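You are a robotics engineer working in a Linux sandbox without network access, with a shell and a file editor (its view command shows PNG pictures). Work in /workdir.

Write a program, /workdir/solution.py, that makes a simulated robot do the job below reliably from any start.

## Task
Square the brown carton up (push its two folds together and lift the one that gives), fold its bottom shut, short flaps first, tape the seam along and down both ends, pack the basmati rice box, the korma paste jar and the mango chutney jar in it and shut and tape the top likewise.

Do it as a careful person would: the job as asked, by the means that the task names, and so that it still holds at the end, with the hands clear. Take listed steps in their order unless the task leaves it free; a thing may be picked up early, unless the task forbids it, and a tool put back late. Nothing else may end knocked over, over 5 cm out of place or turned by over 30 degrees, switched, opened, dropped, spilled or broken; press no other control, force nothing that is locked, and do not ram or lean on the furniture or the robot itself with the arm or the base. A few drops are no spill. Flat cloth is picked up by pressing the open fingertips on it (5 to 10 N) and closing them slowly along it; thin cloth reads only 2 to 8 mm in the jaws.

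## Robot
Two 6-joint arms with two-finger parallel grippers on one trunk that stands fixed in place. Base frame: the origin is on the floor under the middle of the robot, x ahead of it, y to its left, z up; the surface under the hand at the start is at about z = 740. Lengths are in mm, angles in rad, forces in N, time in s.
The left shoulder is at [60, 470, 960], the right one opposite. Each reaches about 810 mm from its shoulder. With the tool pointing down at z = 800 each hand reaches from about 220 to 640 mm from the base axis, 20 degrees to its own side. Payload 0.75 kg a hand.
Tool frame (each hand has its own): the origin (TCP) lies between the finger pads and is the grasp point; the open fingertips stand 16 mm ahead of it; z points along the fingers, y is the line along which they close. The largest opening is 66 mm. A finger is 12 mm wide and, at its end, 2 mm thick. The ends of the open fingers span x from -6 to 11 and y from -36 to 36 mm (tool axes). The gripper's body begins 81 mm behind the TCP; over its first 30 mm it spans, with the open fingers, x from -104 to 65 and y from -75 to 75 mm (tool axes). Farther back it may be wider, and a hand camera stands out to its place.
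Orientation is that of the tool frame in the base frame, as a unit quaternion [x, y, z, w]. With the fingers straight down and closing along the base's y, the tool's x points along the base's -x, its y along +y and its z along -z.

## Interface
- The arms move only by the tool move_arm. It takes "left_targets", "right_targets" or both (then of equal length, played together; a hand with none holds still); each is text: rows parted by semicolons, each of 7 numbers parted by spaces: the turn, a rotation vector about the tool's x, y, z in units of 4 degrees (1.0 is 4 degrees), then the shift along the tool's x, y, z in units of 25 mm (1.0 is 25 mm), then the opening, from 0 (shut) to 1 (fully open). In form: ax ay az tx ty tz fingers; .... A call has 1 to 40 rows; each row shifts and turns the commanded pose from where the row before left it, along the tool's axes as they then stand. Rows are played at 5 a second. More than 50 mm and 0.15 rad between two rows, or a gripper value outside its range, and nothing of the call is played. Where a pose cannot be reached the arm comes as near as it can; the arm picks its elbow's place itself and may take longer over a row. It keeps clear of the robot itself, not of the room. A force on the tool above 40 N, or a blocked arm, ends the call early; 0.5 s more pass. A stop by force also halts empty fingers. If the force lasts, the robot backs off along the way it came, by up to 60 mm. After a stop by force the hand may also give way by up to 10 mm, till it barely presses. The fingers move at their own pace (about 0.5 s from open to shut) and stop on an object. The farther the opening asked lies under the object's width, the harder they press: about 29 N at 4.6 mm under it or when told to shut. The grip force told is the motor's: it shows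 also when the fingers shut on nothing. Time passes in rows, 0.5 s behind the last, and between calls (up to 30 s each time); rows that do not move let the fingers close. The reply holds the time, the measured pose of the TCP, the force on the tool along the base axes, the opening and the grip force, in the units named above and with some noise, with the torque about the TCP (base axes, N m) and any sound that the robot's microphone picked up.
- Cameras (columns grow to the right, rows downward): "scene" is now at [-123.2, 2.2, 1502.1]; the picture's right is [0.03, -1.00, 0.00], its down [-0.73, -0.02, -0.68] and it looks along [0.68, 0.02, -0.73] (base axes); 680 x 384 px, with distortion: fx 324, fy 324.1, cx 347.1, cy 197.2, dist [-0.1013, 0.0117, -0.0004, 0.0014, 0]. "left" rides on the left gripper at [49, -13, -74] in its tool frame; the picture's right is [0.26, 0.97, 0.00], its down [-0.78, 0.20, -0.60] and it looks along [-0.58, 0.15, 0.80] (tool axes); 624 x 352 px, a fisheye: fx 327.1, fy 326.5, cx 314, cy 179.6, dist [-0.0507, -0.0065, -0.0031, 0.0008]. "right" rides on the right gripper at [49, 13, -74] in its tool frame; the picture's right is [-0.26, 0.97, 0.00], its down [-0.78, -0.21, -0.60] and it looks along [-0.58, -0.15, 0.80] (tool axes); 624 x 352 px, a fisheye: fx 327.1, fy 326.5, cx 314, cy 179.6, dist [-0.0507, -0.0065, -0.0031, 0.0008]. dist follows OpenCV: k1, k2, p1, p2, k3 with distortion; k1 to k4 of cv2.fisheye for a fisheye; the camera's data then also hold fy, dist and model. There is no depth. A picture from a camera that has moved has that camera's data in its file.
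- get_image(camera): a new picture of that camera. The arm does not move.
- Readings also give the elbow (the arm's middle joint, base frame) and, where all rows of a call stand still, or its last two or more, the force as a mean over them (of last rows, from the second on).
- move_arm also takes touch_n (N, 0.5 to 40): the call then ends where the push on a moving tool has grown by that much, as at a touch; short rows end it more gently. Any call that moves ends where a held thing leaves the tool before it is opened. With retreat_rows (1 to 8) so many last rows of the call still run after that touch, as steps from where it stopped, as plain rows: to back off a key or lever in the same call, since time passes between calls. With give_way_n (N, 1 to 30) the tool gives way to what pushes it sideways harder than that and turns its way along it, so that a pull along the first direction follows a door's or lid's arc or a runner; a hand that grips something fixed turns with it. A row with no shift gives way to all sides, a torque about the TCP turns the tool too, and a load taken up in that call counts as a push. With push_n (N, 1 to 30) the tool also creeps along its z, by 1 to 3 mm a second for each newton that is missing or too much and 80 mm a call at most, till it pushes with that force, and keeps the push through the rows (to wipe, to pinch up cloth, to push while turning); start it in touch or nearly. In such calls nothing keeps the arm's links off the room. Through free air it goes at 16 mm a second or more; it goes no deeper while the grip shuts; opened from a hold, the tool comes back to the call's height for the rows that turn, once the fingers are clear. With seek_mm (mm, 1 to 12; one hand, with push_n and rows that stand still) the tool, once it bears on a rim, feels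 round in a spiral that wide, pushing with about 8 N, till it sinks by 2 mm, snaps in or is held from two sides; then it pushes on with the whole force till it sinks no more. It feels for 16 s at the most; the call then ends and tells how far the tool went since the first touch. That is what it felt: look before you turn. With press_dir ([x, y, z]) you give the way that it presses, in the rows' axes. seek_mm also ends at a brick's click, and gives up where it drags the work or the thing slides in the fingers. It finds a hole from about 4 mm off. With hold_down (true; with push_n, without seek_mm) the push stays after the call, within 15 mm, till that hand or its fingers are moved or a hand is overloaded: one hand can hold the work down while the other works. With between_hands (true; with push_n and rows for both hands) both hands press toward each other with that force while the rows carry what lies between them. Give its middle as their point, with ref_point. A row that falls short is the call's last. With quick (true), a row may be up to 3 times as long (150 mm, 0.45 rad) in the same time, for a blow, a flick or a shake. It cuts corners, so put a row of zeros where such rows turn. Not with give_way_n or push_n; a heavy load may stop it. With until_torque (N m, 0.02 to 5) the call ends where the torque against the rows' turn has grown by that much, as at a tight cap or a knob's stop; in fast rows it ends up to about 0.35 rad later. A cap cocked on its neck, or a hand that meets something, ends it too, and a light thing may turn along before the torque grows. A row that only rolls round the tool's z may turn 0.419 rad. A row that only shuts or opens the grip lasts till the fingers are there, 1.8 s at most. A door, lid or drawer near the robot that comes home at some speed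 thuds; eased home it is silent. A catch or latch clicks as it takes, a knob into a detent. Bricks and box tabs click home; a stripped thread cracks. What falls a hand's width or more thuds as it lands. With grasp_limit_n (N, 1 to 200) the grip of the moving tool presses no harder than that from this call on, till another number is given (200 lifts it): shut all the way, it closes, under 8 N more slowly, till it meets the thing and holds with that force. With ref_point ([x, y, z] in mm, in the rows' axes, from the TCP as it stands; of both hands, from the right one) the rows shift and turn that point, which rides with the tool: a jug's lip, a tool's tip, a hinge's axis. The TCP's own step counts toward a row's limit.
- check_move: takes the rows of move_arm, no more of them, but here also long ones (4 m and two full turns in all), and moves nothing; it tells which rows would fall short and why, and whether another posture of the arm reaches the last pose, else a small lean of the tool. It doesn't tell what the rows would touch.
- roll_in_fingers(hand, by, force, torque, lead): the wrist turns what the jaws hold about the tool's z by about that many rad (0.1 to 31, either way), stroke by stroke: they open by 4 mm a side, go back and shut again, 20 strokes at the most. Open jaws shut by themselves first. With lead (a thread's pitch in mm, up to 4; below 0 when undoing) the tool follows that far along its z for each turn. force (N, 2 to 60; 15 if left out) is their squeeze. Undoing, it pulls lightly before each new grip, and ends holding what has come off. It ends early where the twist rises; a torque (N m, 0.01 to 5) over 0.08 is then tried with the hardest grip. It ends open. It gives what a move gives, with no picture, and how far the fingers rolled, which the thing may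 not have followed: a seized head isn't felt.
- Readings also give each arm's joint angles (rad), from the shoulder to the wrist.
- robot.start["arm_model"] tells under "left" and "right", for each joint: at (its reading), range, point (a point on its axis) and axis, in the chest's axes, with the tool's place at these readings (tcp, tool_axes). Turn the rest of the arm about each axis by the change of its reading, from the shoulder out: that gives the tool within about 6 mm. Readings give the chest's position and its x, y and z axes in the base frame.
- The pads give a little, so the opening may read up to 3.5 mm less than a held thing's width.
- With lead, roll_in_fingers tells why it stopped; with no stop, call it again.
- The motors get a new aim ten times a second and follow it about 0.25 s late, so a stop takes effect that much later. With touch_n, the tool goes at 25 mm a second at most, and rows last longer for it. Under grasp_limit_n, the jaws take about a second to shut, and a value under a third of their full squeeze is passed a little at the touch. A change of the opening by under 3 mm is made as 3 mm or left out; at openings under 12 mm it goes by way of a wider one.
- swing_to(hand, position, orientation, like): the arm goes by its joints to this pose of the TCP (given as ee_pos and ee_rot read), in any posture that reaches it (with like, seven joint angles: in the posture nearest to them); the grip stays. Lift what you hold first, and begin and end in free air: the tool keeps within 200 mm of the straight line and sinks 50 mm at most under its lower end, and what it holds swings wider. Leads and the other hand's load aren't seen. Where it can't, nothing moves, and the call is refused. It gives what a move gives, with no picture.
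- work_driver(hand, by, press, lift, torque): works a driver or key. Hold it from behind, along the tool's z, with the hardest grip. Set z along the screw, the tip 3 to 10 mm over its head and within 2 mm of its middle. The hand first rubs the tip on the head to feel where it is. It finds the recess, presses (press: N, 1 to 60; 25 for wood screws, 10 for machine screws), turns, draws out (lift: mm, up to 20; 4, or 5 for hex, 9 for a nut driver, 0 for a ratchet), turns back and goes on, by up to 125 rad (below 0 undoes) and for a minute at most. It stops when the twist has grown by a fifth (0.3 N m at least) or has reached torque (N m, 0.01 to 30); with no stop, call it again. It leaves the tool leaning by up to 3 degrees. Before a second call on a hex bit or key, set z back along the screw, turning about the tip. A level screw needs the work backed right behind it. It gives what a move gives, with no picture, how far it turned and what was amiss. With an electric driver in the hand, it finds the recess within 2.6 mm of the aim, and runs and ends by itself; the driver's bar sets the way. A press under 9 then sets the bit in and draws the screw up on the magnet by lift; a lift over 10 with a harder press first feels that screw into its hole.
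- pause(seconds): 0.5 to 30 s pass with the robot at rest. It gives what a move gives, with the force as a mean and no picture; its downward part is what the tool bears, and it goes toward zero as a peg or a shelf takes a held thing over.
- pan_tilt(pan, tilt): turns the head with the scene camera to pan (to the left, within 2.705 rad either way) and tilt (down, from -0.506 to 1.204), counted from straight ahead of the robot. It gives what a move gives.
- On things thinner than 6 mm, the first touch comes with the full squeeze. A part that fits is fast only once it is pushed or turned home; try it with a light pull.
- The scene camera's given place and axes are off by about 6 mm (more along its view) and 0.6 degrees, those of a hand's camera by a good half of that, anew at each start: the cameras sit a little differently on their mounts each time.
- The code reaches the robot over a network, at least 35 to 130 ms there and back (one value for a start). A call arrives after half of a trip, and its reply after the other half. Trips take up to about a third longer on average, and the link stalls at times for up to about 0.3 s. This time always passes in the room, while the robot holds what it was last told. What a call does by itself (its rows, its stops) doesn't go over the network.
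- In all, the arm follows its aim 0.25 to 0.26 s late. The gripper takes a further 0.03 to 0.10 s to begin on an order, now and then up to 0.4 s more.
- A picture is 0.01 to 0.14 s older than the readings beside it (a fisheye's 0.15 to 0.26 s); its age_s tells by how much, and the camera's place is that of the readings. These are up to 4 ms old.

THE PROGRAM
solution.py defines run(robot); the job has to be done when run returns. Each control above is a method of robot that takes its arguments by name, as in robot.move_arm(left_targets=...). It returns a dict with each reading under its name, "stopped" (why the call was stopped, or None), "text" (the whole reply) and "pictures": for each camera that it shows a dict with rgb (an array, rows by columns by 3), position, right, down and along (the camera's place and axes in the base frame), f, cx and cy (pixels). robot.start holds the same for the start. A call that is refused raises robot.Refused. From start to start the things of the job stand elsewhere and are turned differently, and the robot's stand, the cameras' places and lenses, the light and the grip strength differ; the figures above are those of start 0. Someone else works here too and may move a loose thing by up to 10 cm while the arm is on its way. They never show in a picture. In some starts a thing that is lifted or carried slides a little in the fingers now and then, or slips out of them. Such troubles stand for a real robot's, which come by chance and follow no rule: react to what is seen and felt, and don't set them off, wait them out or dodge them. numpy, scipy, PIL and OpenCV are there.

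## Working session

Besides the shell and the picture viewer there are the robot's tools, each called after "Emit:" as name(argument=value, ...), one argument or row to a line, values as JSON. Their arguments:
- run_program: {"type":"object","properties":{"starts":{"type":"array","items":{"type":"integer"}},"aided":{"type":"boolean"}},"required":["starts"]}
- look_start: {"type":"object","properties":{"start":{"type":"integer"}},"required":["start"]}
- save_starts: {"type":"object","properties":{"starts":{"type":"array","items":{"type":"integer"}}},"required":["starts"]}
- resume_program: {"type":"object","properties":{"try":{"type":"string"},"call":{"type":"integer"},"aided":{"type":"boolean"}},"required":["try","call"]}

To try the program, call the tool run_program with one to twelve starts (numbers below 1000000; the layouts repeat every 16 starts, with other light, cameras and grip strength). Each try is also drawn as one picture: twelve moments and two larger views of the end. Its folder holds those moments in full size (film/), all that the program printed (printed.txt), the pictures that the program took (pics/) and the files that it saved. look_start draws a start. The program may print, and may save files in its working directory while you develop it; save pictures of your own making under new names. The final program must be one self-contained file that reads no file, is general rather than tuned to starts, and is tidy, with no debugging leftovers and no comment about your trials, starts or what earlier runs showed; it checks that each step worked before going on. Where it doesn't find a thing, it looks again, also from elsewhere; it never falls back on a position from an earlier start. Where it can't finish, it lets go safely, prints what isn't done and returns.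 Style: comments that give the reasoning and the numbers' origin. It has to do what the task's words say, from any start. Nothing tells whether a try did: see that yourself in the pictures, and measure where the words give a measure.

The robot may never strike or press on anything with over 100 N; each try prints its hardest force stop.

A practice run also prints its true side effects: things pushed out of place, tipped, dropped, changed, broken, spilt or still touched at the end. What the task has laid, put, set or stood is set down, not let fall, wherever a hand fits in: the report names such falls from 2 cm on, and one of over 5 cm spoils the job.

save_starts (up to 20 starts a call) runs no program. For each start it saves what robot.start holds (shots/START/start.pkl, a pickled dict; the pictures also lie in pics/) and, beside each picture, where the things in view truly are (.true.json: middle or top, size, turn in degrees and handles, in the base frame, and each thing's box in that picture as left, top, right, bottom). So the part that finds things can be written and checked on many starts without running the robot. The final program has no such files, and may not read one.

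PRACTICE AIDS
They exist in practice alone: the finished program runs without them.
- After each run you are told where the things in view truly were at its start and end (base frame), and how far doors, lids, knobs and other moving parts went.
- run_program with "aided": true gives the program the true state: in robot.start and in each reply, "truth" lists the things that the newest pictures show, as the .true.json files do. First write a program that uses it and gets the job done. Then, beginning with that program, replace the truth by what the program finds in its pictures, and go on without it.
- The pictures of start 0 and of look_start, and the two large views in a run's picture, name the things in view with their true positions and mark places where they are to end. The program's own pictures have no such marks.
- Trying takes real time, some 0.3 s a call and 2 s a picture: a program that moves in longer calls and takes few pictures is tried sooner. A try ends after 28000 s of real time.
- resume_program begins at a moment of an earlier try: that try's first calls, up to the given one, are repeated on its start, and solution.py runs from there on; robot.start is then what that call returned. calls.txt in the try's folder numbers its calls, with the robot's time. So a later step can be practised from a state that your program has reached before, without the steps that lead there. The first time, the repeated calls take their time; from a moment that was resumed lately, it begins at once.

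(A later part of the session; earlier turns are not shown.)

Emit:
run_program(
  starts=[32,33,34,35,36,37,38,39],
  aided=true,
)

```text
start 32: the program ran to its end; ended at 485 s after 275 calls; force stops 3, the hardest at 40 N; side effects: kit carton back bottom is still touched; kit carton front bottom is still touched; picture: runs/111_start32/film.png
truly, at the start (base frame, mm): basmati rice box middle [599.0, 146.0, 773.0], turned 169.0 degrees; brown carton inside top [360.0, -138.0, 818.0], turned -99.0 degrees; korma paste jar middle [384.0, 104.0, 773.0], turned -155.0 degrees; mango chutney jar middle [480.0, 38.0, 773.0], turned 110.0 degrees; lid middle [384.0, 104.0, 802.0], turned -155.0 degrees; brown carton left bottom flap middle [326.0, -97.0, 748.0], turned to 0.0 degrees (shut 90.0, open 0.0); brown carton front bottom flap middle [317.0, -131.0, 742.0], turned to 0.0 degrees (shut 90.0, open 0.0); lid middle [480.0, 38.0, 802.0], turned 110.0 degrees; brown carton left wall middle [410.0, -111.0, 748.0], turned to 2.0 degrees (shut 90.0, open 0.0); brown carton back bottom flap middle [293.0, -279.0, 751.0], turned to 0.0 degrees (shut 90.0, open 0.0); brown carton back wall middle [380.0, -293.0, 751.0], turned to 178.0 degrees (shut 90.0, open 0.0); brown carton left top flap middle [494.0, -125.0, 748.0], turned to 0.0 degrees (shut 90.0, open 0.0); brown carton front top flap middle [492.0, -160.0, 742.0], turned to 0.0 degrees (shut 90.0, open 0.0); gold star middle [445.0, 295.0, 777.0], turned -90.0 degrees; brown carton back top flap middle [468.0, -308.0, 751.0], turned to 0.0 degrees (shut 90.0, open 0.0); wooden bead middle [380.0, 356.0, 752.0], turned 90.0 degrees
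truly, at the end (base frame, mm): brown carton middle [292.0, -113.0, 866.0], turned -32.0 degrees; basmati rice box middle [297.0, 334.0, 773.0], turned 89.0 degrees; brown carton inside top [332.0, -48.0, 911.0], turned -32.0 degrees; korma paste jar middle [444.0, 246.0, 773.0], turned -146.0 degrees; mango chutney jar middle [297.0, 210.0, 773.0], turned 113.0 degrees; brown carton left bottom flap middle [272.0, -12.0, 913.0], turned to 90.0 degrees (shut 90.0, open 0.0); brown carton left wall middle [240.0, 9.0, 866.0], turned to 87.4 degrees (shut 90.0, open 0.0); brown carton front bottom flap middle [312.0, -81.0, 918.0], turned to 89.3 degrees (shut 90.0, open 0.0); brown carton back bottom flap middle [358.0, -19.0, 917.0], turned to 90.3 degrees (shut 90.0, open 0.0); brown carton back wall middle [378.0, 14.0, 866.0], turned to 92.6 degrees (shut 90.0, open 0.0); brown carton right bottom flap middle [398.0, -87.0, 913.0], turned to 90.0 degrees (shut 90.0, open 0.0); brown carton left top flap middle [240.0, 10.0, 781.0], turned to -0.6 degrees (shut 90.0, open 0.0); brown carton front top flap middle [293.0, -111.0, 778.0], turned to 3.4 degrees (shut 90.0, open 0.0); brown carton back top flap middle [378.0, 14.0, 778.0], turned to -0.2 degrees (shut 90.0, open 0.0); brown carton right wall middle [430.0, -109.0, 866.0], turned to 87.4 degrees (shut 90.0, open 0.0); brown carton right top flap middle [431.0, -109.0, 782.0], turned to -1.3 degrees (shut 90.0, open 0.0)
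truly, parts that move: brown carton left bottom flap turns from 90 (shut) to 0 (open) degrees: 0 at the start, -1.1 to 149.8 on the way, 90 at the end; brown carton front bottom flap turns from 90 (shut) to 0 (open) degrees: 0 at the start, -7.1 to 90.4 on the way, 89.3 at the end; brown carton left wall turns from 90 (shut) to 0 (open) degrees: 2 at the start, 2 to 135 on the way, 87.4 at the end; brown carton back bottom flap turns from 90 (shut) to 0 (open) degrees: 0 at the start, -4.2 to 90.4 on the way, 90.3 at the end; brown carton back wall turns from 90 (shut) to 0 (open) degrees: 178 at the start, 45 to 178 on the way, 92.6 at the end; brown carton left top flap turns from 90 (shut) to 0 (open) degrees: 0 at the start, -0.6 to 0 on the way, -0.6 at the end; brown carton front top flap turns from 90 (shut) to 0 (open) degrees: 0 at the start, -4.7 to 9.4 on the way, 3.4 at the end; brown carton back top flap turns from 90 (shut) to 0 (open) degrees: 0 at the start, -3.3 to 5.2 on the way, -0.2 at the end

start 33: the program ran to its end; ended at 1393 s after 682 calls; force stops 1, the hardest at 40 N; side effects: none; picture: runs/111_start33/film.png
truly, at the start (base frame, mm): brown carton middle [393.0, -140.0, 742.0], turned -100.0 degrees; basmati rice box middle [548.0, 122.0, 773.0], turned -7.0 degrees; brown carton inside top [349.0, -133.0, 818.0], turned -100.0 degrees; korma paste jar middle [419.0, 52.0, 773.0], turned 98.0 degrees; mango chutney jar middle [389.0, 157.0, 773.0], turned 29.0 degrees; lid middle [389.0, 157.0, 802.0], turned 29.0 degrees; lid middle [419.0, 52.0, 802.0], turned 98.0 degrees; brown carton left bottom flap middle [315.0, -92.0, 748.0], turned to 0.0 degrees (shut 90.0, open 0.0); brown carton front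 bottom flap middle [305.0, -126.0, 742.0], turned to 0.0 degrees (shut 90.0, open 0.0); brown carton left wall middle [399.0, -106.0, 748.0], turned to 2.0 degrees (shut 90.0, open 0.0); brown carton back bottom flap middle [280.0, -273.0, 751.0], turned to 0.0 degrees (shut 90.0, open 0.0); brown carton left top flap middle [482.0, -120.0, 748.0], turned to 0.0 degrees (shut 90.0, open 0.0); brown carton back wall middle [368.0, -288.0, 751.0], turned to 178.0 degrees (shut 90.0, open 0.0); brown carton front top flap middle [480.0, -155.0, 742.0], turned to 0.0 degrees (shut 90.0, open 0.0); gold star middle [395.0, 345.0, 777.0], turned -90.0 degrees; brown carton back top flap middle [455.0, -303.0, 751.0], turned to 0.0 degrees (shut 90.0, open 0.0)
truly, at the end (base frame, mm): brown carton middle [378.0, 12.0, 792.0], turned -31.0 degrees; basmati rice box middle [266.0, -7.0, 780.0], turned -121.0 degrees; korma paste jar middle [310.0, -83.0, 776.0], turned 31.0 degrees; mango chutney jar middle [345.0, -23.0, 776.0], turned 134.0 degrees; wooden bead middle [330.0, 468.0, 752.0], turned 90.0 degrees; wooden bead middle [330.0, 530.0, 752.0], turned 90.0 degrees; wooden bead middle [330.0, 406.0, 752.0], turned 90.0 degrees; wooden bead middle [392.0, 499.0, 752.0], turned 90.0 degrees; wooden bead middle [392.0, 437.0, 752.0], turned 90.0 degrees; gold star middle [395.0, 345.0, 777.0], turned -90.0 degrees; white candle middle [482.0, 463.0, 773.0], turned 90.0 degrees; red candle middle [482.0, 508.0, 773.0], turned 90.0 degrees; red tape gun middle [454.0, -500.0, 769.0], turned 11.0 degrees; white candle middle [482.0, 418.0, 773.0], turned 90.0 degrees; red candle middle [482.0, 373.0, 773.0], turned 90.0 degrees; red candle middle [527.0, 463.0, 773.0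], turned 90.0 degrees
truly, parts that move: brown carton left bottom flap turns from 90 (shut) to 0 (open) degrees: 0 at the start, -0.1 to 149.4 on the way, 89.7 at the end; brown carton front bottom flap turns from 90 (shut) to 0 (open) degrees: 0 at the start, -1.9 to 90.3 on the way, 90 at the end; brown carton left wall turns from 90 (shut) to 0 (open) degrees: 2 at the start, 2 to 134.4 on the way, 89.8 at the end; brown carton back bottom flap turns from 90 (shut) to 0 (open) degrees: 0 at the start, -4 to 90.3 on the way, 90 at the end; brown carton left top flap turns from 90 (shut) to 0 (open) degrees: 0 at the start, -77.1 to 110.6 on the way, 90 at the end; brown carton back wall turns from 90 (shut) to 0 (open) degrees: 178 at the start, 45.6 to 178 on the way, 90.2 at the end; brown carton front top flap turns from 90 (shut) to 0 (open) degrees: 0 at the start, -71 to 90.3 on the way, 90.3 at the end; brown carton back top flap turns from 90 (shut) to 0 (open) degrees: 0 at the start, -79.4 to 90.5 on the way, 90.2 at the end

start 34: the program ran to its end; ended at 423 s after 235 calls; force stops 0; side effects: none; picture: runs/111_start34/film.png
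truly, at the start (base frame, mm): brown carton middle [401.0, -248.0, 742.0], turned -102.0 degrees; basmati rice box middle [400.0, 42.0, 773.0], turned 103.0 degrees; brown carton inside top [357.0, -239.0, 818.0], turned -102.0 degrees; korma paste jar middle [312.0, 194.0, 773.0], turned 125.0 degrees; mango chutney jar middle [545.0, 93.0, 773.0], turned -130.0 degrees; lid middle [312.0, 194.0, 802.0], turned 125.0 degrees; lid middle [545.0, 93.0, 802.0], turned -130.0 degrees; gold star middle [395.0, 245.0, 777.0], turned -90.0 degrees; brown carton left wall middle [408.0, -214.0, 748.0], turned to 2.0 degrees (shut 90.0, open 0.0); brown carton back wall middle [369.0, -395.0, 751.0], turned to 178.0 degrees (shut 90.0, open 0.0); brown carton front top flap middle [487.0, -267.0, 742.0], turned to 0.0 degrees (shut 90.0, open 0.0); brown carton left top flap middle [491.0, -232.0, 748.0], turned to 0.0 degrees (shut 90.0, open 0.0); brown carton back top flap middle [456.0, -414.0, 751.0], turned to 0.0 degrees (shut 90.0, open 0.0); brown carton front bottom flap middle [314.0, -229.0, 742.0], turned to 0.0 degrees (shut 90.0, open 0.0); brown carton left bottom flap middle [325.0, -196.0, 748.0], turned to 0.0 degrees (shut 90.0, open 0.0); red candle middle [482.0, 273.0, 773.0], turned 90.0 degrees
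truly, at the end (base frame, mm): brown carton middle [303.0, -187.0, 866.0], turned -9.0 degrees; basmati rice box middle [515.0, 211.0, 773.0], turned 179.0 degrees; brown carton inside top [315.0, -111.0, 911.0], turned -9.0 degrees; korma paste jar middle [312.0, 194.0, 773.0], turned 125.0 degrees; mango chutney jar middle [275.0, 277.0, 773.0], turned -77.0 degrees; brown carton back bottom flap middle [333.0, -37.0, 955.0], turned to 1.4 degrees (shut 90.0, open 0.0); brown carton front bottom flap middle [306.0, -167.0, 949.0], turned to 32.6 degrees (shut 90.0, open 0.0); brown carton back wall middle [333.0, -36.0, 866.0], turned to 92.6 degrees (shut 90.0, open 0.0); brown carton left bottom flap middle [245.0, -102.0, 914.0], turned to 88.3 degrees (shut 90.0, open 0.0); brown carton right bottom flap middle [391.0, -121.0, 915.0], turned to 87.1 degrees (shut 90.0, open 0.0); brown carton left wall middle [208.0, -94.0, 866.0], turned to 87.4 degrees (shut 90.0, open 0.0); brown carton right wall middle [429.0, -129.0, 866.0], turned to 87.4 degrees (shut 90.0, open 0.0); brown carton front top flap middle [303.0, -186.0, 778.0], turned to 1.5 degrees (shut 90.0, open 0.0); brown carton left top flap middle [207.0, -94.0, 782.0], turned to -0.9 degrees (shut 90.0, open 0.0); lid middle [312.0, 194.0, 802.0], turned 125.0 degrees; brown carton right top flap middle [429.0, -129.0, 782.0], turned to -0.3 degrees (shut 90.0, open 0.0)
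truly, parts that move: brown carton left wall turns from 90 (shut) to 0 (open) degrees: 2 at the start, 2 to 135 on the way, 87.4 at the end; brown carton back wall turns from 90 (shut) to 0 (open) degrees: 178 at the start, 45 to 178 on the way, 92.6 at the end; brown carton front top flap turns from 90 (shut) to 0 (open) degrees: 0 at the start, -1.7 to 2.6 on the way, 1.5 at the end; brown carton left top flap turns from 90 (shut) to 0 (open) degrees: 0 at the start, -0.9 to 0 on the way, -0.9 at the end; brown carton back top flap turns from 90 (shut) to 0 (open) degrees: 0 at the start, -1.4 to 6 on the way, -1.4 at the end; brown carton front bottom flap turns from 90 (shut) to 0 (open) degrees: 0 at the start, -2.9 to 32.6 on the way, 32.6 at the end; brown carton left bottom flap turns from 90 (shut) to 0 (open) degrees: 0 at the start, -1.4 to 151.3 on the way, 88.3 at the end; brown carton back bottom flap turns from 90 (shut) to 0 (open) degrees: 0 at the start, -3.2 to 1.4 on the way, 1.4 at the end

start 35: the program ran to its end; ended at 701 s after 365 calls; force stops 0; side effects: kit carton back bottom is still touched; kit gun is still touched; picture: runs/111_start35/film.png
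truly, at the start (base frame, mm): brown carton middle [445.0, -55.0, 742.0], turned -90.0 degrees; basmati rice box middle [561.0, 149.0, 773.0], turned 129.0 degrees; brown carton inside top [400.0, -55.0, 818.0], turned -90.0 degrees; korma paste jar middle [395.0, 218.0, 773.0], turned 142.0 degrees; mango chutney jar middle [500.0, 273.0, 773.0], turned -144.0 degrees; lid middle [395.0, 218.0, 802.0], turned 142.0 degrees; lid middle [500.0, 273.0, 802.0], turned -144.0 degrees; brown carton front bottom flap middle [356.0, -55.0, 742.0], turned to 0.0 degrees (shut 90.0, open 0.0); brown carton left bottom flap middle [360.0, -20.0, 748.0], turned to 0.0 degrees (shut 90.0, open 0.0); brown carton back bottom flap middle [356.0, -205.0, 751.0], turned to 0.0 degrees (shut 90.0, open 0.0); gold star middle [445.0, 395.0, 777.0], turned -90.0 degrees; brown carton left wall middle [445.0, -20.0, 748.0], turned to 2.0 degrees (shut 90.0, open 0.0); brown carton back wall middle [445.0, -205.0, 751.0], turned to 178.0 degrees (shut 90.0, open 0.0); wooden bead middle [380.0, 456.0, 752.0], turned 90.0 degrees; red candle middle [532.0, 423.0, 773.0], turned 90.0 degrees; brown carton left top flap middle [530.0, -20.0, 748.0], turned to 0.0 degrees (shut 90.0, open 0.0)
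truly, at the end (base frame, mm): brown carton middle [288.0, -112.0, 866.0], turned -26.0 degrees; basmati rice box middle [299.0, 243.0, 773.0], turned 92.0 degrees; brown carton inside top [321.0, -43.0, 911.0], turned -26.0 degrees; korma paste jar middle [389.0, 235.0, 773.0], turned 157.0 degrees; mango chutney jar middle [500.0, 273.0, 773.0], turned -144.0 degrees; brown carton left bottom flap middle [257.0, -14.0, 913.0], turned to 90.0 degrees (shut 90.0, open 0.0); red tape gun middle [463.0, -127.0, 990.0], turned -6.0 degrees; brown carton front bottom flap middle [304.0, -78.0, 917.0], turned to 90.3 degrees (shut 90.0, open 0.0); brown carton back bottom flap middle [344.0, -12.0, 917.0], turned to 90.3 degrees (shut 90.0, open 0.0); brown carton left wall middle [224.0, 4.0, 866.0], turned to 87.4 degrees (shut 90.0, open 0.0); brown carton back wall middle [361.0, 23.0, 866.0], turned to 92.6 degrees (shut 90.0, open 0.0); brown carton right bottom flap middle [391.0, -76.0, 913.0], turned to 90.0 degrees (shut 90.0, open 0.0); brown carton left top flap middle [224.0, 4.0, 782.0], turned to -0.2 degrees (shut 90.0, open 0.0); brown carton right wall middle [425.0, -94.0, 866.0], turned to 87.4 degrees (shut 90.0, open 0.0); brown carton back top flap middle [361.0, 24.0, 778.0], turned to -1.7 degrees (shut 90.0, open 0.0); brown carton front top flap middle [288.0, -111.0, 778.0], turned to 2.3 degrees (shut 90.0, open 0.0)
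truly, parts that move: brown carton front bottom flap turns from 90 (shut) to 0 (open) degrees: 0 at the start, -2.3 to 90.3 on the way, 90.3 at the end; brown carton left bottom flap turns from 90 (shut) to 0 (open) degrees: 0 at the start, 0 to 151.4 on the way, 90 at the end; brown carton back bottom flap turns from 90 (shut) to 0 (open) degrees: 0 at the start, -2.7 to 90.3 on the way, 90.3 at the end; brown carton left wall turns from 90 (shut) to 0 (open) degrees: 2 at the start, 2 to 135 on the way, 87.4 at the end; brown carton back wall turns from 90 (shut) to 0 (open) degrees: 178 at the start, 45 to 178 on the way, 92.6 at the end; brown carton left top flap turns from 90 (shut) to 0 (open) degrees: 0 at the start, -0.9 to 0 on the way, -0.2 at the end; brown carton back top flap turns from 90 (shut) to 0 (open) degrees: 0 at the start, -3.4 to 3.8 on the way, -1.7 at the end; brown carton front top flap turns from 90 (shut) to 0 (open) degrees: 0 at the start, -1.4 to 10.3 on the way, 2.3 at the end

start 36: the program ran to its end; ended at 317 s after 177 calls; force stops 0; side effects: none; picture: runs/111_start36/film.png
truly, at the start (base frame, mm): brown carton middle [416.0, -123.0, 742.0], turned -95.0 degrees; basmati rice box middle [576.0, 154.0, 773.0], turned -12.0 degrees; brown carton inside top [372.0, -120.0, 818.0], turned -95.0 degrees; korma paste jar middle [304.0, 58.0, 773.0], turned 22.0 degrees; mango chutney jar middle [403.0, 205.0, 773.0], turned -109.0 degrees; lid middle [304.0, 58.0, 802.0], turned 22.0 degrees; lid middle [403.0, 205.0, 802.0], turned -109.0 degrees; brown carton left wall middle [419.0, -89.0, 748.0], turned to 2.0 degrees (shut 90.0, open 0.0); brown carton left bottom flap middle [335.0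, -81.0, 748.0], turned to 0.0 degrees (shut 90.0, open 0.0); brown carton front bottom flap middle [328.0, -116.0, 742.0], turned to 0.0 degrees (shut 90.0, open 0.0); brown carton left top flap middle [504.0, -96.0, 748.0], turned to 0.0 degrees (shut 90.0, open 0.0); brown carton front top flap middle [504.0, -131.0, 742.0], turned to 0.0 degrees (shut 90.0, open 0.0); brown carton back wall middle [403.0, -273.0, 751.0], turned to 178.0 degrees (shut 90.0, open 0.0); brown carton back bottom flap middle [314.0, -265.0, 751.0], turned to 0.0 degrees (shut 90.0, open 0.0); brown carton back top flap middle [491.0, -281.0, 751.0], turned to 0.0 degrees (shut 90.0, open 0.0); carton leaflet middle [682.0, -180.0, 873.0], turned -90.0 degrees
truly, at the end (base frame, mm): brown carton middle [290.0, -184.0, 866.0], turned -13.0 degrees; basmati rice box middle [534.0, 209.0, 773.0], turned -91.0 degrees; brown carton inside top [307.0, -109.0, 911.0], turned -13.0 degrees; korma paste jar middle [276.0, 196.0, 773.0], turned 22.0 degrees; mango chutney jar middle [401.0, 235.0, 773.0], turned -104.0 degrees; brown carton back bottom flap middle [330.0, -36.0, 955.0], turned to 0.5 degrees (shut 90.0, open 0.0); brown carton front bottom flap middle [294.0, -165.0, 950.0], turned to 31.4 degrees (shut 90.0, open 0.0); brown carton back wall middle [330.0, -35.0, 866.0], turned to 92.6 degrees (shut 90.0, open 0.0); brown carton left bottom flap middle [238.0, -95.0, 914.0], turned to 88.3 degrees (shut 90.0, open 0.0); brown carton right bottom flap middle [382.0, -124.0, 915.0], turned to 87.1 degrees (shut 90.0, open 0.0); brown carton left wall middle [201.0, -85.0, 866.0], turned to 87.4 degrees (shut 90.0, open 0.0); brown carton right wall middle [419.0, -134.0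, 866.0], turned to 87.4 degrees (shut 90.0, open 0.0); brown carton back top flap middle [330.0, -35.0, 778.0], turned to -0.5 degrees (shut 90.0, open 0.0); brown carton front top flap middle [290.0, -183.0, 778.0], turned to 1.3 degrees (shut 90.0, open 0.0); brown carton left top flap middle [200.0, -85.0, 782.0], turned to -1.1 degrees (shut 90.0, open 0.0); brown carton right top flap middle [419.0, -134.0, 782.0], turned to 0.4 degrees (shut 90.0, open 0.0)
truly, parts that move: brown carton left wall turns from 90 (shut) to 0 (open) degrees: 2 at the start, 2 to 135 on the way, 87.4 at the end; brown carton left bottom flap turns from 90 (shut) to 0 (open) degrees: 0 at the start, 0 to 149.9 on the way, 88.3 at the end; brown carton front bottom flap turns from 90 (shut) to 0 (open) degrees: 0 at the start, -1 to 31.5 on the way, 31.4 at the end; brown carton left top flap turns from 90 (shut) to 0 (open) degrees: 0 at the start, -1.1 to 0 on the way, -1.1 at the end; brown carton front top flap turns from 90 (shut) to 0 (open) degrees: 0 at the start, -2.5 to 2.8 on the way, 1.3 at the end; brown carton back wall turns from 90 (shut) to 0 (open) degrees: 178 at the start, 45 to 178 on the way, 92.6 at the end; brown carton back bottom flap turns from 90 (shut) to 0 (open) degrees: 0 at the start, -3 to 1.5 on the way, 0.5 at the end; brown carton back top flap turns from 90 (shut) to 0 (open) degrees: 0 at the start, -2.4 to 5.1 on the way, -0.5 at the end

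start 37: the program ran to its end; ended at 123 s after 90 calls; force stops 0; side effects: none; picture: runs/111_start37/film.png
truly, at the start (base frame, mm): basmati rice box middle [664.0, 201.0, 773.0], turned -175.0 degrees; brown carton inside top [435.0, -70.0, 818.0], turned -108.0 degrees; korma paste jar middle [383.0, 107.0, 773.0], turned -79.0 degrees; mango chutney jar middle [548.0, 132.0, 773.0], turned 138.0 degrees; lid middle [383.0, 107.0, 802.0], turned -79.0 degrees; brown carton front bottom flap middle [393.0, -57.0, 742.0], turned to 0.0 degrees (shut 90.0, open 0.0); brown carton back bottom flap middle [347.0, -200.0, 751.0], turned to 0.0 degrees (shut 90.0, open 0.0); brown carton left bottom flap middle [407.0, -25.0, 748.0], turned to 0.0 degrees (shut 90.0, open 0.0); brown carton left wall middle [488.0, -50.0, 748.0], turned to 2.0 degrees (shut 90.0, open 0.0); brown carton back wall middle [432.0, -227.0, 751.0], turned to 178.0 degrees (shut 90.0, open 0.0); lid middle [548.0, 132.0, 802.0], turned 138.0 degrees; brown carton left top flap middle [569.0, -76.0, 748.0], turned to 0.0 degrees (shut 90.0, open 0.0); brown carton front top flap middle [562.0, -111.0, 742.0], turned to 0.0 degrees (shut 90.0, open 0.0); brown carton back top flap middle [517.0, -253.0, 751.0], turned to 0.0 degrees (shut 90.0, open 0.0); gold star middle [495.0, 345.0, 777.0], turned -90.0 degrees; wooden bead middle [430.0, 406.0, 752.0], turned 90.0 degrees
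truly, at the end (base frame, mm): brown carton middle [477.0, -84.0, 742.0], turned -108.0 degrees; basmati rice box middle [664.0, 201.0, 773.0], turned -175.0 degrees; brown carton inside top [435.0, -70.0, 818.0], turned -108.0 degrees; korma paste jar middle [471.0, 216.0, 773.0], turned -65.0 degrees; mango chutney jar middle [386.0, 225.0, 773.0], turned 130.0 degrees; lid middle [471.0, 216.0, 802.0], turned -65.0 degrees; white candle middle [627.0, 373.0, 773.0], turned 90.0 degrees; red candle middle [582.0, 373.0, 773.0], turned 90.0 degrees; gold star middle [495.0, 345.0, 777.0], turned -90.0 degrees; lid middle [386.0, 225.0, 802.0], turned 130.0 degrees; white candle middle [627.0, 418.0, 773.0], turned 90.0 degrees; white candle middle [582.0, 418.0, 773.0], turned 90.0 degrees; candle holder middle [605.0, 440.0, 748.0], turned -90.0 degrees; red candle middle [627.0, 463.0, 773.0], turned 90.0 degrees; white candle middle [582.0, 463.0, 773.0], turned 90.0 degrees; wooden bead middle [492.0, 437.0, 752.0], turned 90.0 degrees
truly, parts that move: brown carton front bottom flap turns from 90 (shut) to 0 (open) degrees: 0 at the start, 0 to 0 on the way, 0 at the end; brown carton back bottom flap turns from 90 (shut) to 0 (open) degrees: 0 at the start, 0 to 0 on the way, 0 at the end; brown carton left bottom flap turns from 90 (shut) to 0 (open) degrees: 0 at the start, 0 to 0 on the way, 0 at the end; brown carton left wall turns from 90 (shut) to 0 (open) degrees: 2 at the start, 2 to 2 on the way, 2 at the end; brown carton back wall turns from 90 (shut) to 0 (open) degrees: 178 at the start, 178 to 178 on the way, 178 at the end; brown carton left top flap turns from 90 (shut) to 0 (open) degrees: 0 at the start, 0 to 0 on the way, 0 at the end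; brown carton front top flap turns from 90 (shut) to 0 (open) degrees: 0 at the start, 0 to 0 on the way, 0 at the end; brown carton back top flap turns from 90 (shut) to 0 (open) degrees: 0 at the start, 0 to 0 on the way, 0 at the end

start 38: the program ran to its end; ended at 627 s after 326 calls; force stops 0; side effects: kit carton back bottom is still touched; kit gun is still touched; picture: runs/111_start38/film.png
truly, at the start (base frame, mm): basmati rice box middle [490.0, -28.0, 773.0], turned -100.0 degrees; brown carton inside top [400.0, -205.0, 818.0], turned -90.0 degrees; korma paste jar middle [604.0, 99.0, 773.0], turned 142.0 degrees; mango chutney jar middle [493.0, 167.0, 773.0], turned 62.0 degrees; red tree stand middle [485.0, 610.0, 855.0], turned -90.0 degrees; brown carton left bottom flap middle [360.0, -170.0, 748.0], turned to 0.0 degrees (shut 90.0, open 0.0); brown carton front bottom flap middle [356.0, -205.0, 742.0], turned to 0.0 degrees (shut 90.0, open 0.0); brown carton left wall middle [445.0, -170.0, 748.0], turned to 2.0 degrees (shut 90.0, open 0.0); brown carton back bottom flap middle [356.0, -355.0, 751.0], turned to 0.0 degrees (shut 90.0, open 0.0); brown carton back wall middle [445.0, -355.0, 751.0], turned to 178.0 degrees (shut 90.0, open 0.0); wooden bead middle [380.0, 430.0, 752.0], turned 90.0 degrees; brown carton left top flap middle [530.0, -170.0, 748.0], turned to 0.0 degrees (shut 90.0, open 0.0); brown carton front top flap middle [534.0, -205.0, 742.0], turned to 0.0 degrees (shut 90.0, open 0.0); brown carton back top flap middle [534.0, -355.0, 751.0], turned to 0.0 degrees (shut 90.0, open 0.0); wooden bead middle [442.0, 399.0, 752.0], turned 90.0 degrees; red candle middle [532.0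, 408.0, 773.0], turned 90.0 degrees
truly, at the end (base frame, mm): brown carton middle [298.0, -121.0, 866.0], turned -30.0 degrees; basmati rice box middle [290.0, 341.0, 773.0], turned 95.0 degrees; brown carton inside top [336.0, -54.0, 911.0], turned -30.0 degrees; korma paste jar middle [295.0, 212.0, 773.0], turned -173.0 degrees; mango chutney jar middle [491.0, 169.0, 773.0], turned 53.0 degrees; brown carton left bottom flap middle [275.0, -20.0, 913.0], turned to 90.0 degrees (shut 90.0, open 0.0); red tape gun middle [467.0, -138.0, 1010.0], turned -17.0 degrees; brown carton left wall middle [243.0, 0.0, 866.0], turned to 87.4 degrees (shut 90.0, open 0.0); brown carton back bottom flap middle [361.0, -24.0, 917.0], turned to 90.3 degrees (shut 90.0, open 0.0); brown carton front bottom flap middle [317.0, -88.0, 917.0], turned to 90.1 degrees (shut 90.0, open 0.0); brown carton back wall middle [381.0, 9.0, 866.0], turned to 92.6 degrees (shut 90.0, open 0.0); brown carton right bottom flap middle [404.0, -92.0, 913.0], turned to 90.0 degrees (shut 90.0, open 0.0); brown carton left top flap middle [242.0, 1.0, 781.0], turned to -0.6 degrees (shut 90.0, open 0.0); brown carton right wall middle [436.0, -112.0, 866.0], turned to 87.4 degrees (shut 90.0, open 0.0); brown carton back top flap middle [382.0, 11.0, 778.0], turned to -3.1 degrees (shut 90.0, open 0.0); brown carton front top flap middle [300.0, -116.0, 778.0], turned to 7.0 degrees (shut 90.0, open 0.0)
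truly, parts that move: brown carton left bottom flap turns from 90 (shut) to 0 (open) degrees: 0 at the start, -1.4 to 151.3 on the way, 90 at the end; brown carton front bottom flap turns from 90 (shut) to 0 (open) degrees: 0 at the start, -6.5 to 90.3 on the way, 90.1 at the end; brown carton left wall turns from 90 (shut) to 0 (open) degrees: 2 at the start, 2 to 135 on the way, 87.4 at the end; brown carton back bottom flap turns from 90 (shut) to 0 (open) degrees: 0 at the start, -3.9 to 90.4 on the way, 90.3 at the end; brown carton back wall turns from 90 (shut) to 0 (open) degrees: 178 at the start, 45 to 178 on the way, 92.6 at the end; brown carton left top flap turns from 90 (shut) to 0 (open) degrees: 0 at the start, -0.6 to 0 on the way, -0.6 at the end; brown carton front top flap turns from 90 (shut) to 0 (open) degrees: 0 at the start, -4.9 to 8 on the way, 7 at the end; brown carton back top flap turns from 90 (shut) to 0 (open) degrees: 0 at the start, -4.6 to 7.2 on the way, -3.1 at the end

start 39: the program ran to its end; ended at 758 s after 391 calls; force stops 1, the hardest at 48 N; side effects: none; picture: runs/111_start39/film.png
truly, at the start (base frame, mm): brown carton middle [395.0, -205.0, 742.0], turned -90.0 degrees; basmati rice box middle [560.0, 41.0, 773.0], turned 42.0 degrees; brown carton inside top [350.0, -205.0, 818.0], turned -90.0 degrees; korma paste jar middle [353.0, 42.0, 773.0], turned 1.0 degrees; mango chutney jar middle [447.0, 156.0, 773.0], turned -149.0 degrees; lid middle [353.0, 42.0, 802.0], turned 1.0 degrees; lid middle [447.0, 156.0, 802.0], turned -149.0 degrees; gold star middle [395.0, 245.0, 777.0], turned -90.0 degrees; brown carton back top flap middle [484.0, -355.0, 751.0], turned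 to 0.0 degrees (shut 90.0, open 0.0); brown carton back wall middle [395.0, -355.0, 751.0], turned to 178.0 degrees (shut 90.0, open 0.0); brown carton back bottom flap middle [306.0, -355.0, 751.0], turned to 0.0 degrees (shut 90.0, open 0.0); wooden bead middle [330.0, 306.0, 752.0], turned 90.0 degrees; brown carton front top flap middle [484.0, -205.0, 742.0], turned to 0.0 degrees (shut 90.0, open 0.0); carton leaflet middle [682.0, -280.0, 873.0], turned -90.0 degrees; red candle middle [482.0, 273.0, 773.0], turned 90.0 degrees; brown carton left top flap middle [480.0, -170.0, 748.0], turned to 0.0 degrees (shut 90.0, open 0.0)
truly, at the end (base frame, mm): brown carton middle [293.0, -131.0, 866.0], turned -31.0 degrees; basmati rice box middle [235.0, 310.0, 773.0], turned -88.0 degrees; brown carton inside top [333.0, -65.0, 911.0], turned -31.0 degrees; korma paste jar middle [476.0, 183.0, 773.0], turned 16.0 degrees; mango chutney jar middle [271.0, 188.0, 773.0], turned -162.0 degrees; wooden bead middle [330.0, 430.0, 752.0], turned 90.0 degrees; wooden bead middle [330.0, 368.0, 752.0], turned 90.0 degrees; wooden bead middle [392.0, 399.0, 752.0], turned 90.0 degrees; wooden bead middle [392.0, 337.0, 752.0], turned 90.0 degrees; red tape gun middle [422.0, -599.0, 769.0], turned 12.0 degrees; red candle middle [482.0, 408.0, 773.0], turned 90.0 degrees; wooden bead middle [330.0, 306.0, 752.0], turned 90.0 degrees; white candle middle [482.0, 363.0, 773.0], turned 90.0 degrees; red tree stand middle [435.0, 610.0, 855.0], turned -90.0 degrees; red candle middle [527.0, 408.0, 773.0], turned 90.0 degrees; white candle middle [482.0, 318.0, 773.0], turned 90.0 degrees
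truly, parts that move: brown carton back top flap turns from 90 (shut) to 0 (open) degrees: 0 at the start, -4.5 to 5.7 on the way, 0.3 at the end; brown carton back wall turns from 90 (shut) to 0 (open) degrees: 178 at the start, 45 to 178 on the way, 92 at the end; brown carton back bottom flap turns from 90 (shut) to 0 (open) degrees: 0 at the start, -2.7 to 90.4 on the way, 90.3 at the end; brown carton front top flap turns from 90 (shut) to 0 (open) degrees: 0 at the start, -2.4 to 7.6 on the way, 1.2 at the end; brown carton left top flap turns from 90 (shut) to 0 (open) degrees: 0 at the start, -0.6 to 0 on the way, -0.5 at the end; brown carton left wall turns from 90 (shut) to 0 (open) degrees: 2 at the start, 2 to 135 on the way, 88 at the end; brown carton front bottom flap turns from 90 (shut) to 0 (open) degrees: 0 at the start, -1.4 to 90.4 on the way, 87.3 at the end; brown carton left bottom flap turns from 90 (shut) to 0 (open) degrees: 0 at the start, -1.1 to 149.8 on the way, 90 at the end
```

```bash
cd /workdir && ./st 111 '\|EYE-OFF'
```

```text
## 111_start32 1:room 2:room 3:room 4:fetch 5:room 6:fetch 7:fetch 8:open_up 9:stand_up 10:short_b 11:long_b 12:tape 13:tape 14:tape 15:tape 
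!! [224] stopped in row 5 (right hand): the force on the tool passed its limit at 40 N (the readings are from after the stop); the commanded pose is now the measured one :: play:267 < glide:
!! [242] stopped in row 5 (right hand): the force on the tool passed its limit at 40 N (the readings are from after the stop); the commanded pose is now the measured one :: play:267 < glide:
!! [261] stopped in row 5 (right hand): the force on the tool passed its limit at 40 N (the readings are from after the stop); the commanded pose is now the measured one :: play:267 < glide:
!! END [274] GiveUp('patience') :: count:1920
## 111_start33 1:room 2:room 3:room 4:fetch 5:open_up 6:room 7:fetch 8:open_up 9:stand_up 10:short_b 11:long_b 12:tape 13:tape 14:tape 15:tip_over 16:set_upright 17:splay 18:pack 19:pack 20:pack 21:top 22:tape 23:tape done 
   [102] carton_by_hands 0.3s: lying [402.3 -64. ] psi -0.1 sh 24 flaps [0 0 0 0 0 0 0 0] | err [-11.5  -8.2] 1.3 true  sh 2 [0 0 0 0 0 0 0 0] tilt 10 EYE-OFF
    >>[293] heard: thud
!! [293] stopped in row 4 (right hand): the held thing left the tool; the commanded pose is now the measured one :: play:267 < swing:310 < put_gun_back:1606 < tape:1706
!! [312] stopped in row 5 (right hand): the force on the tool passed its limit at 40 N (the readings are from after the stop); the commanded pose is now the measured one :: play:267 < glide:
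!! [595] the tape covers 100% of the seam and [68, 16] mm of the ends :: tape:1710
## 111_start34 1:room 2:room 3:fetch 4:fetch 5:room 6:fetch 7:fetch 8:open_up 9:stand_up 10:short_b 11:long_b 12:long_b 13:long_b 14:long_b 15:long_b 
!! [207] the left arm cannot follow its way to [290. -87. 926.] :: play:249 < glide:281 < fold_long_bottom:1536
!! [216] the left arm cannot follow its way to [290. -85. 926.] :: play:249 < glide:281 < fold_long_bottom:1536
!! [225] the left arm cannot follow its way to [291. -84. 926.] :: play:249 < glide:281 < fold_long_bottom:1536
!! END [234] GiveUp('patience') :: count:1920
## 111_start35 1:room 2:fetch 3:open_up 4:stand_up 5:short_b 6:long_b 7:tape 8:tape 9:tape 10:tape 
!! [208] the tape covers 100% of the seam and [0, 0] mm of the ends :: tape:1710
!! [248] stopped in row 14 (right hand): the arm was blocked; the commanded pose is now the measured one :: play:267 < glide:281 < roll:1630 < along:1680 < tape:1682
!! [301] stopped in row 18 (right hand): the arm was blocked; the commanded pose is now the measured one :: play:267 < glide:281 < roll:1630 < along:1680 < tape:1682
!! END [364] GiveUp('patience') :: count:1920
## 111_start36 1:room 2:room 3:fetch 4:open_up 5:stand_up 6:short_b 7:long_b 8:long_b 9:long_b 10:long_b 11:long_b 
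!! [149] the left arm cannot follow its way to [289. -84. 926.] :: play:249 < glide:281 < fold_long_bottom:1536
!! [158] the left arm cannot follow its way to [289. -84. 926.] :: play:249 < glide:281 < fold_long_bottom:1536
!! [167] the left arm cannot follow its way to [289. -84. 926.] :: play:249 < glide:281 < fold_long_bottom:1536
!! END [176] GiveUp('patience') :: count:1920
## 111_start37 1:room 2:room 3:room 4:room 5:room 6:room 
!! [55] the rice box is not under the hand :: good_under_hand:963 < pick:1172 < make_room:1241
!! [66] the left arm cannot follow its way to [645. 194. 805.] :: play:249 < glide:281 < pick:1177 < make_room:1241
!! [77] the rice box is not under the hand :: good_under_hand:963 < pick:1172 < make_room:1241
!! END [89] GiveUp('patience') :: count:1920
## 111_start38 1:room 2:room 3:fetch 4:open_up 5:stand_up 6:short_b 7:long_b 8:tape 9:tape 10:tape 11:tape 
!! [156] the right arm cannot follow its way to [ 600. -168. 1089.] :: play:249 < glide:281 < roll:1630 < place_roller:1640 < tape:1666
!! [192] the right arm cannot follow its way to [ 602. -174. 1089.] :: play:249 < glide:281 < roll:1630 < place_roller:1640 < tape:1666
!! [287] the tape covers 95% of the seam and [0, 0] mm of the ends :: tape:1710
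!! END [325] GiveUp('patience') :: count:1920
## 111_start39 1:room 2:room 3:room 4:room 5:fetch 6:open_up 7:stand_up 8:short_b 9:long_b 10:tape 11:tape 12:tape 
!! [59] stopped in row 5 (left hand): the force on the tool passed its limit at 48 N (the readings are from after the stop); the commanded pose is now the measured one :: play:267 < glide:28
!! [246] the tape covers 100% of the seam and [0, 52] mm of the ends :: tape:1710
!! [295] stopped in row 16 (right hand): the arm was blocked; the commanded pose is now the measured one :: play:267 < glide:281 < roll:1630 < along:1680 < tape:1682
!! END [390] GiveUp('patience') :: count:1920
```

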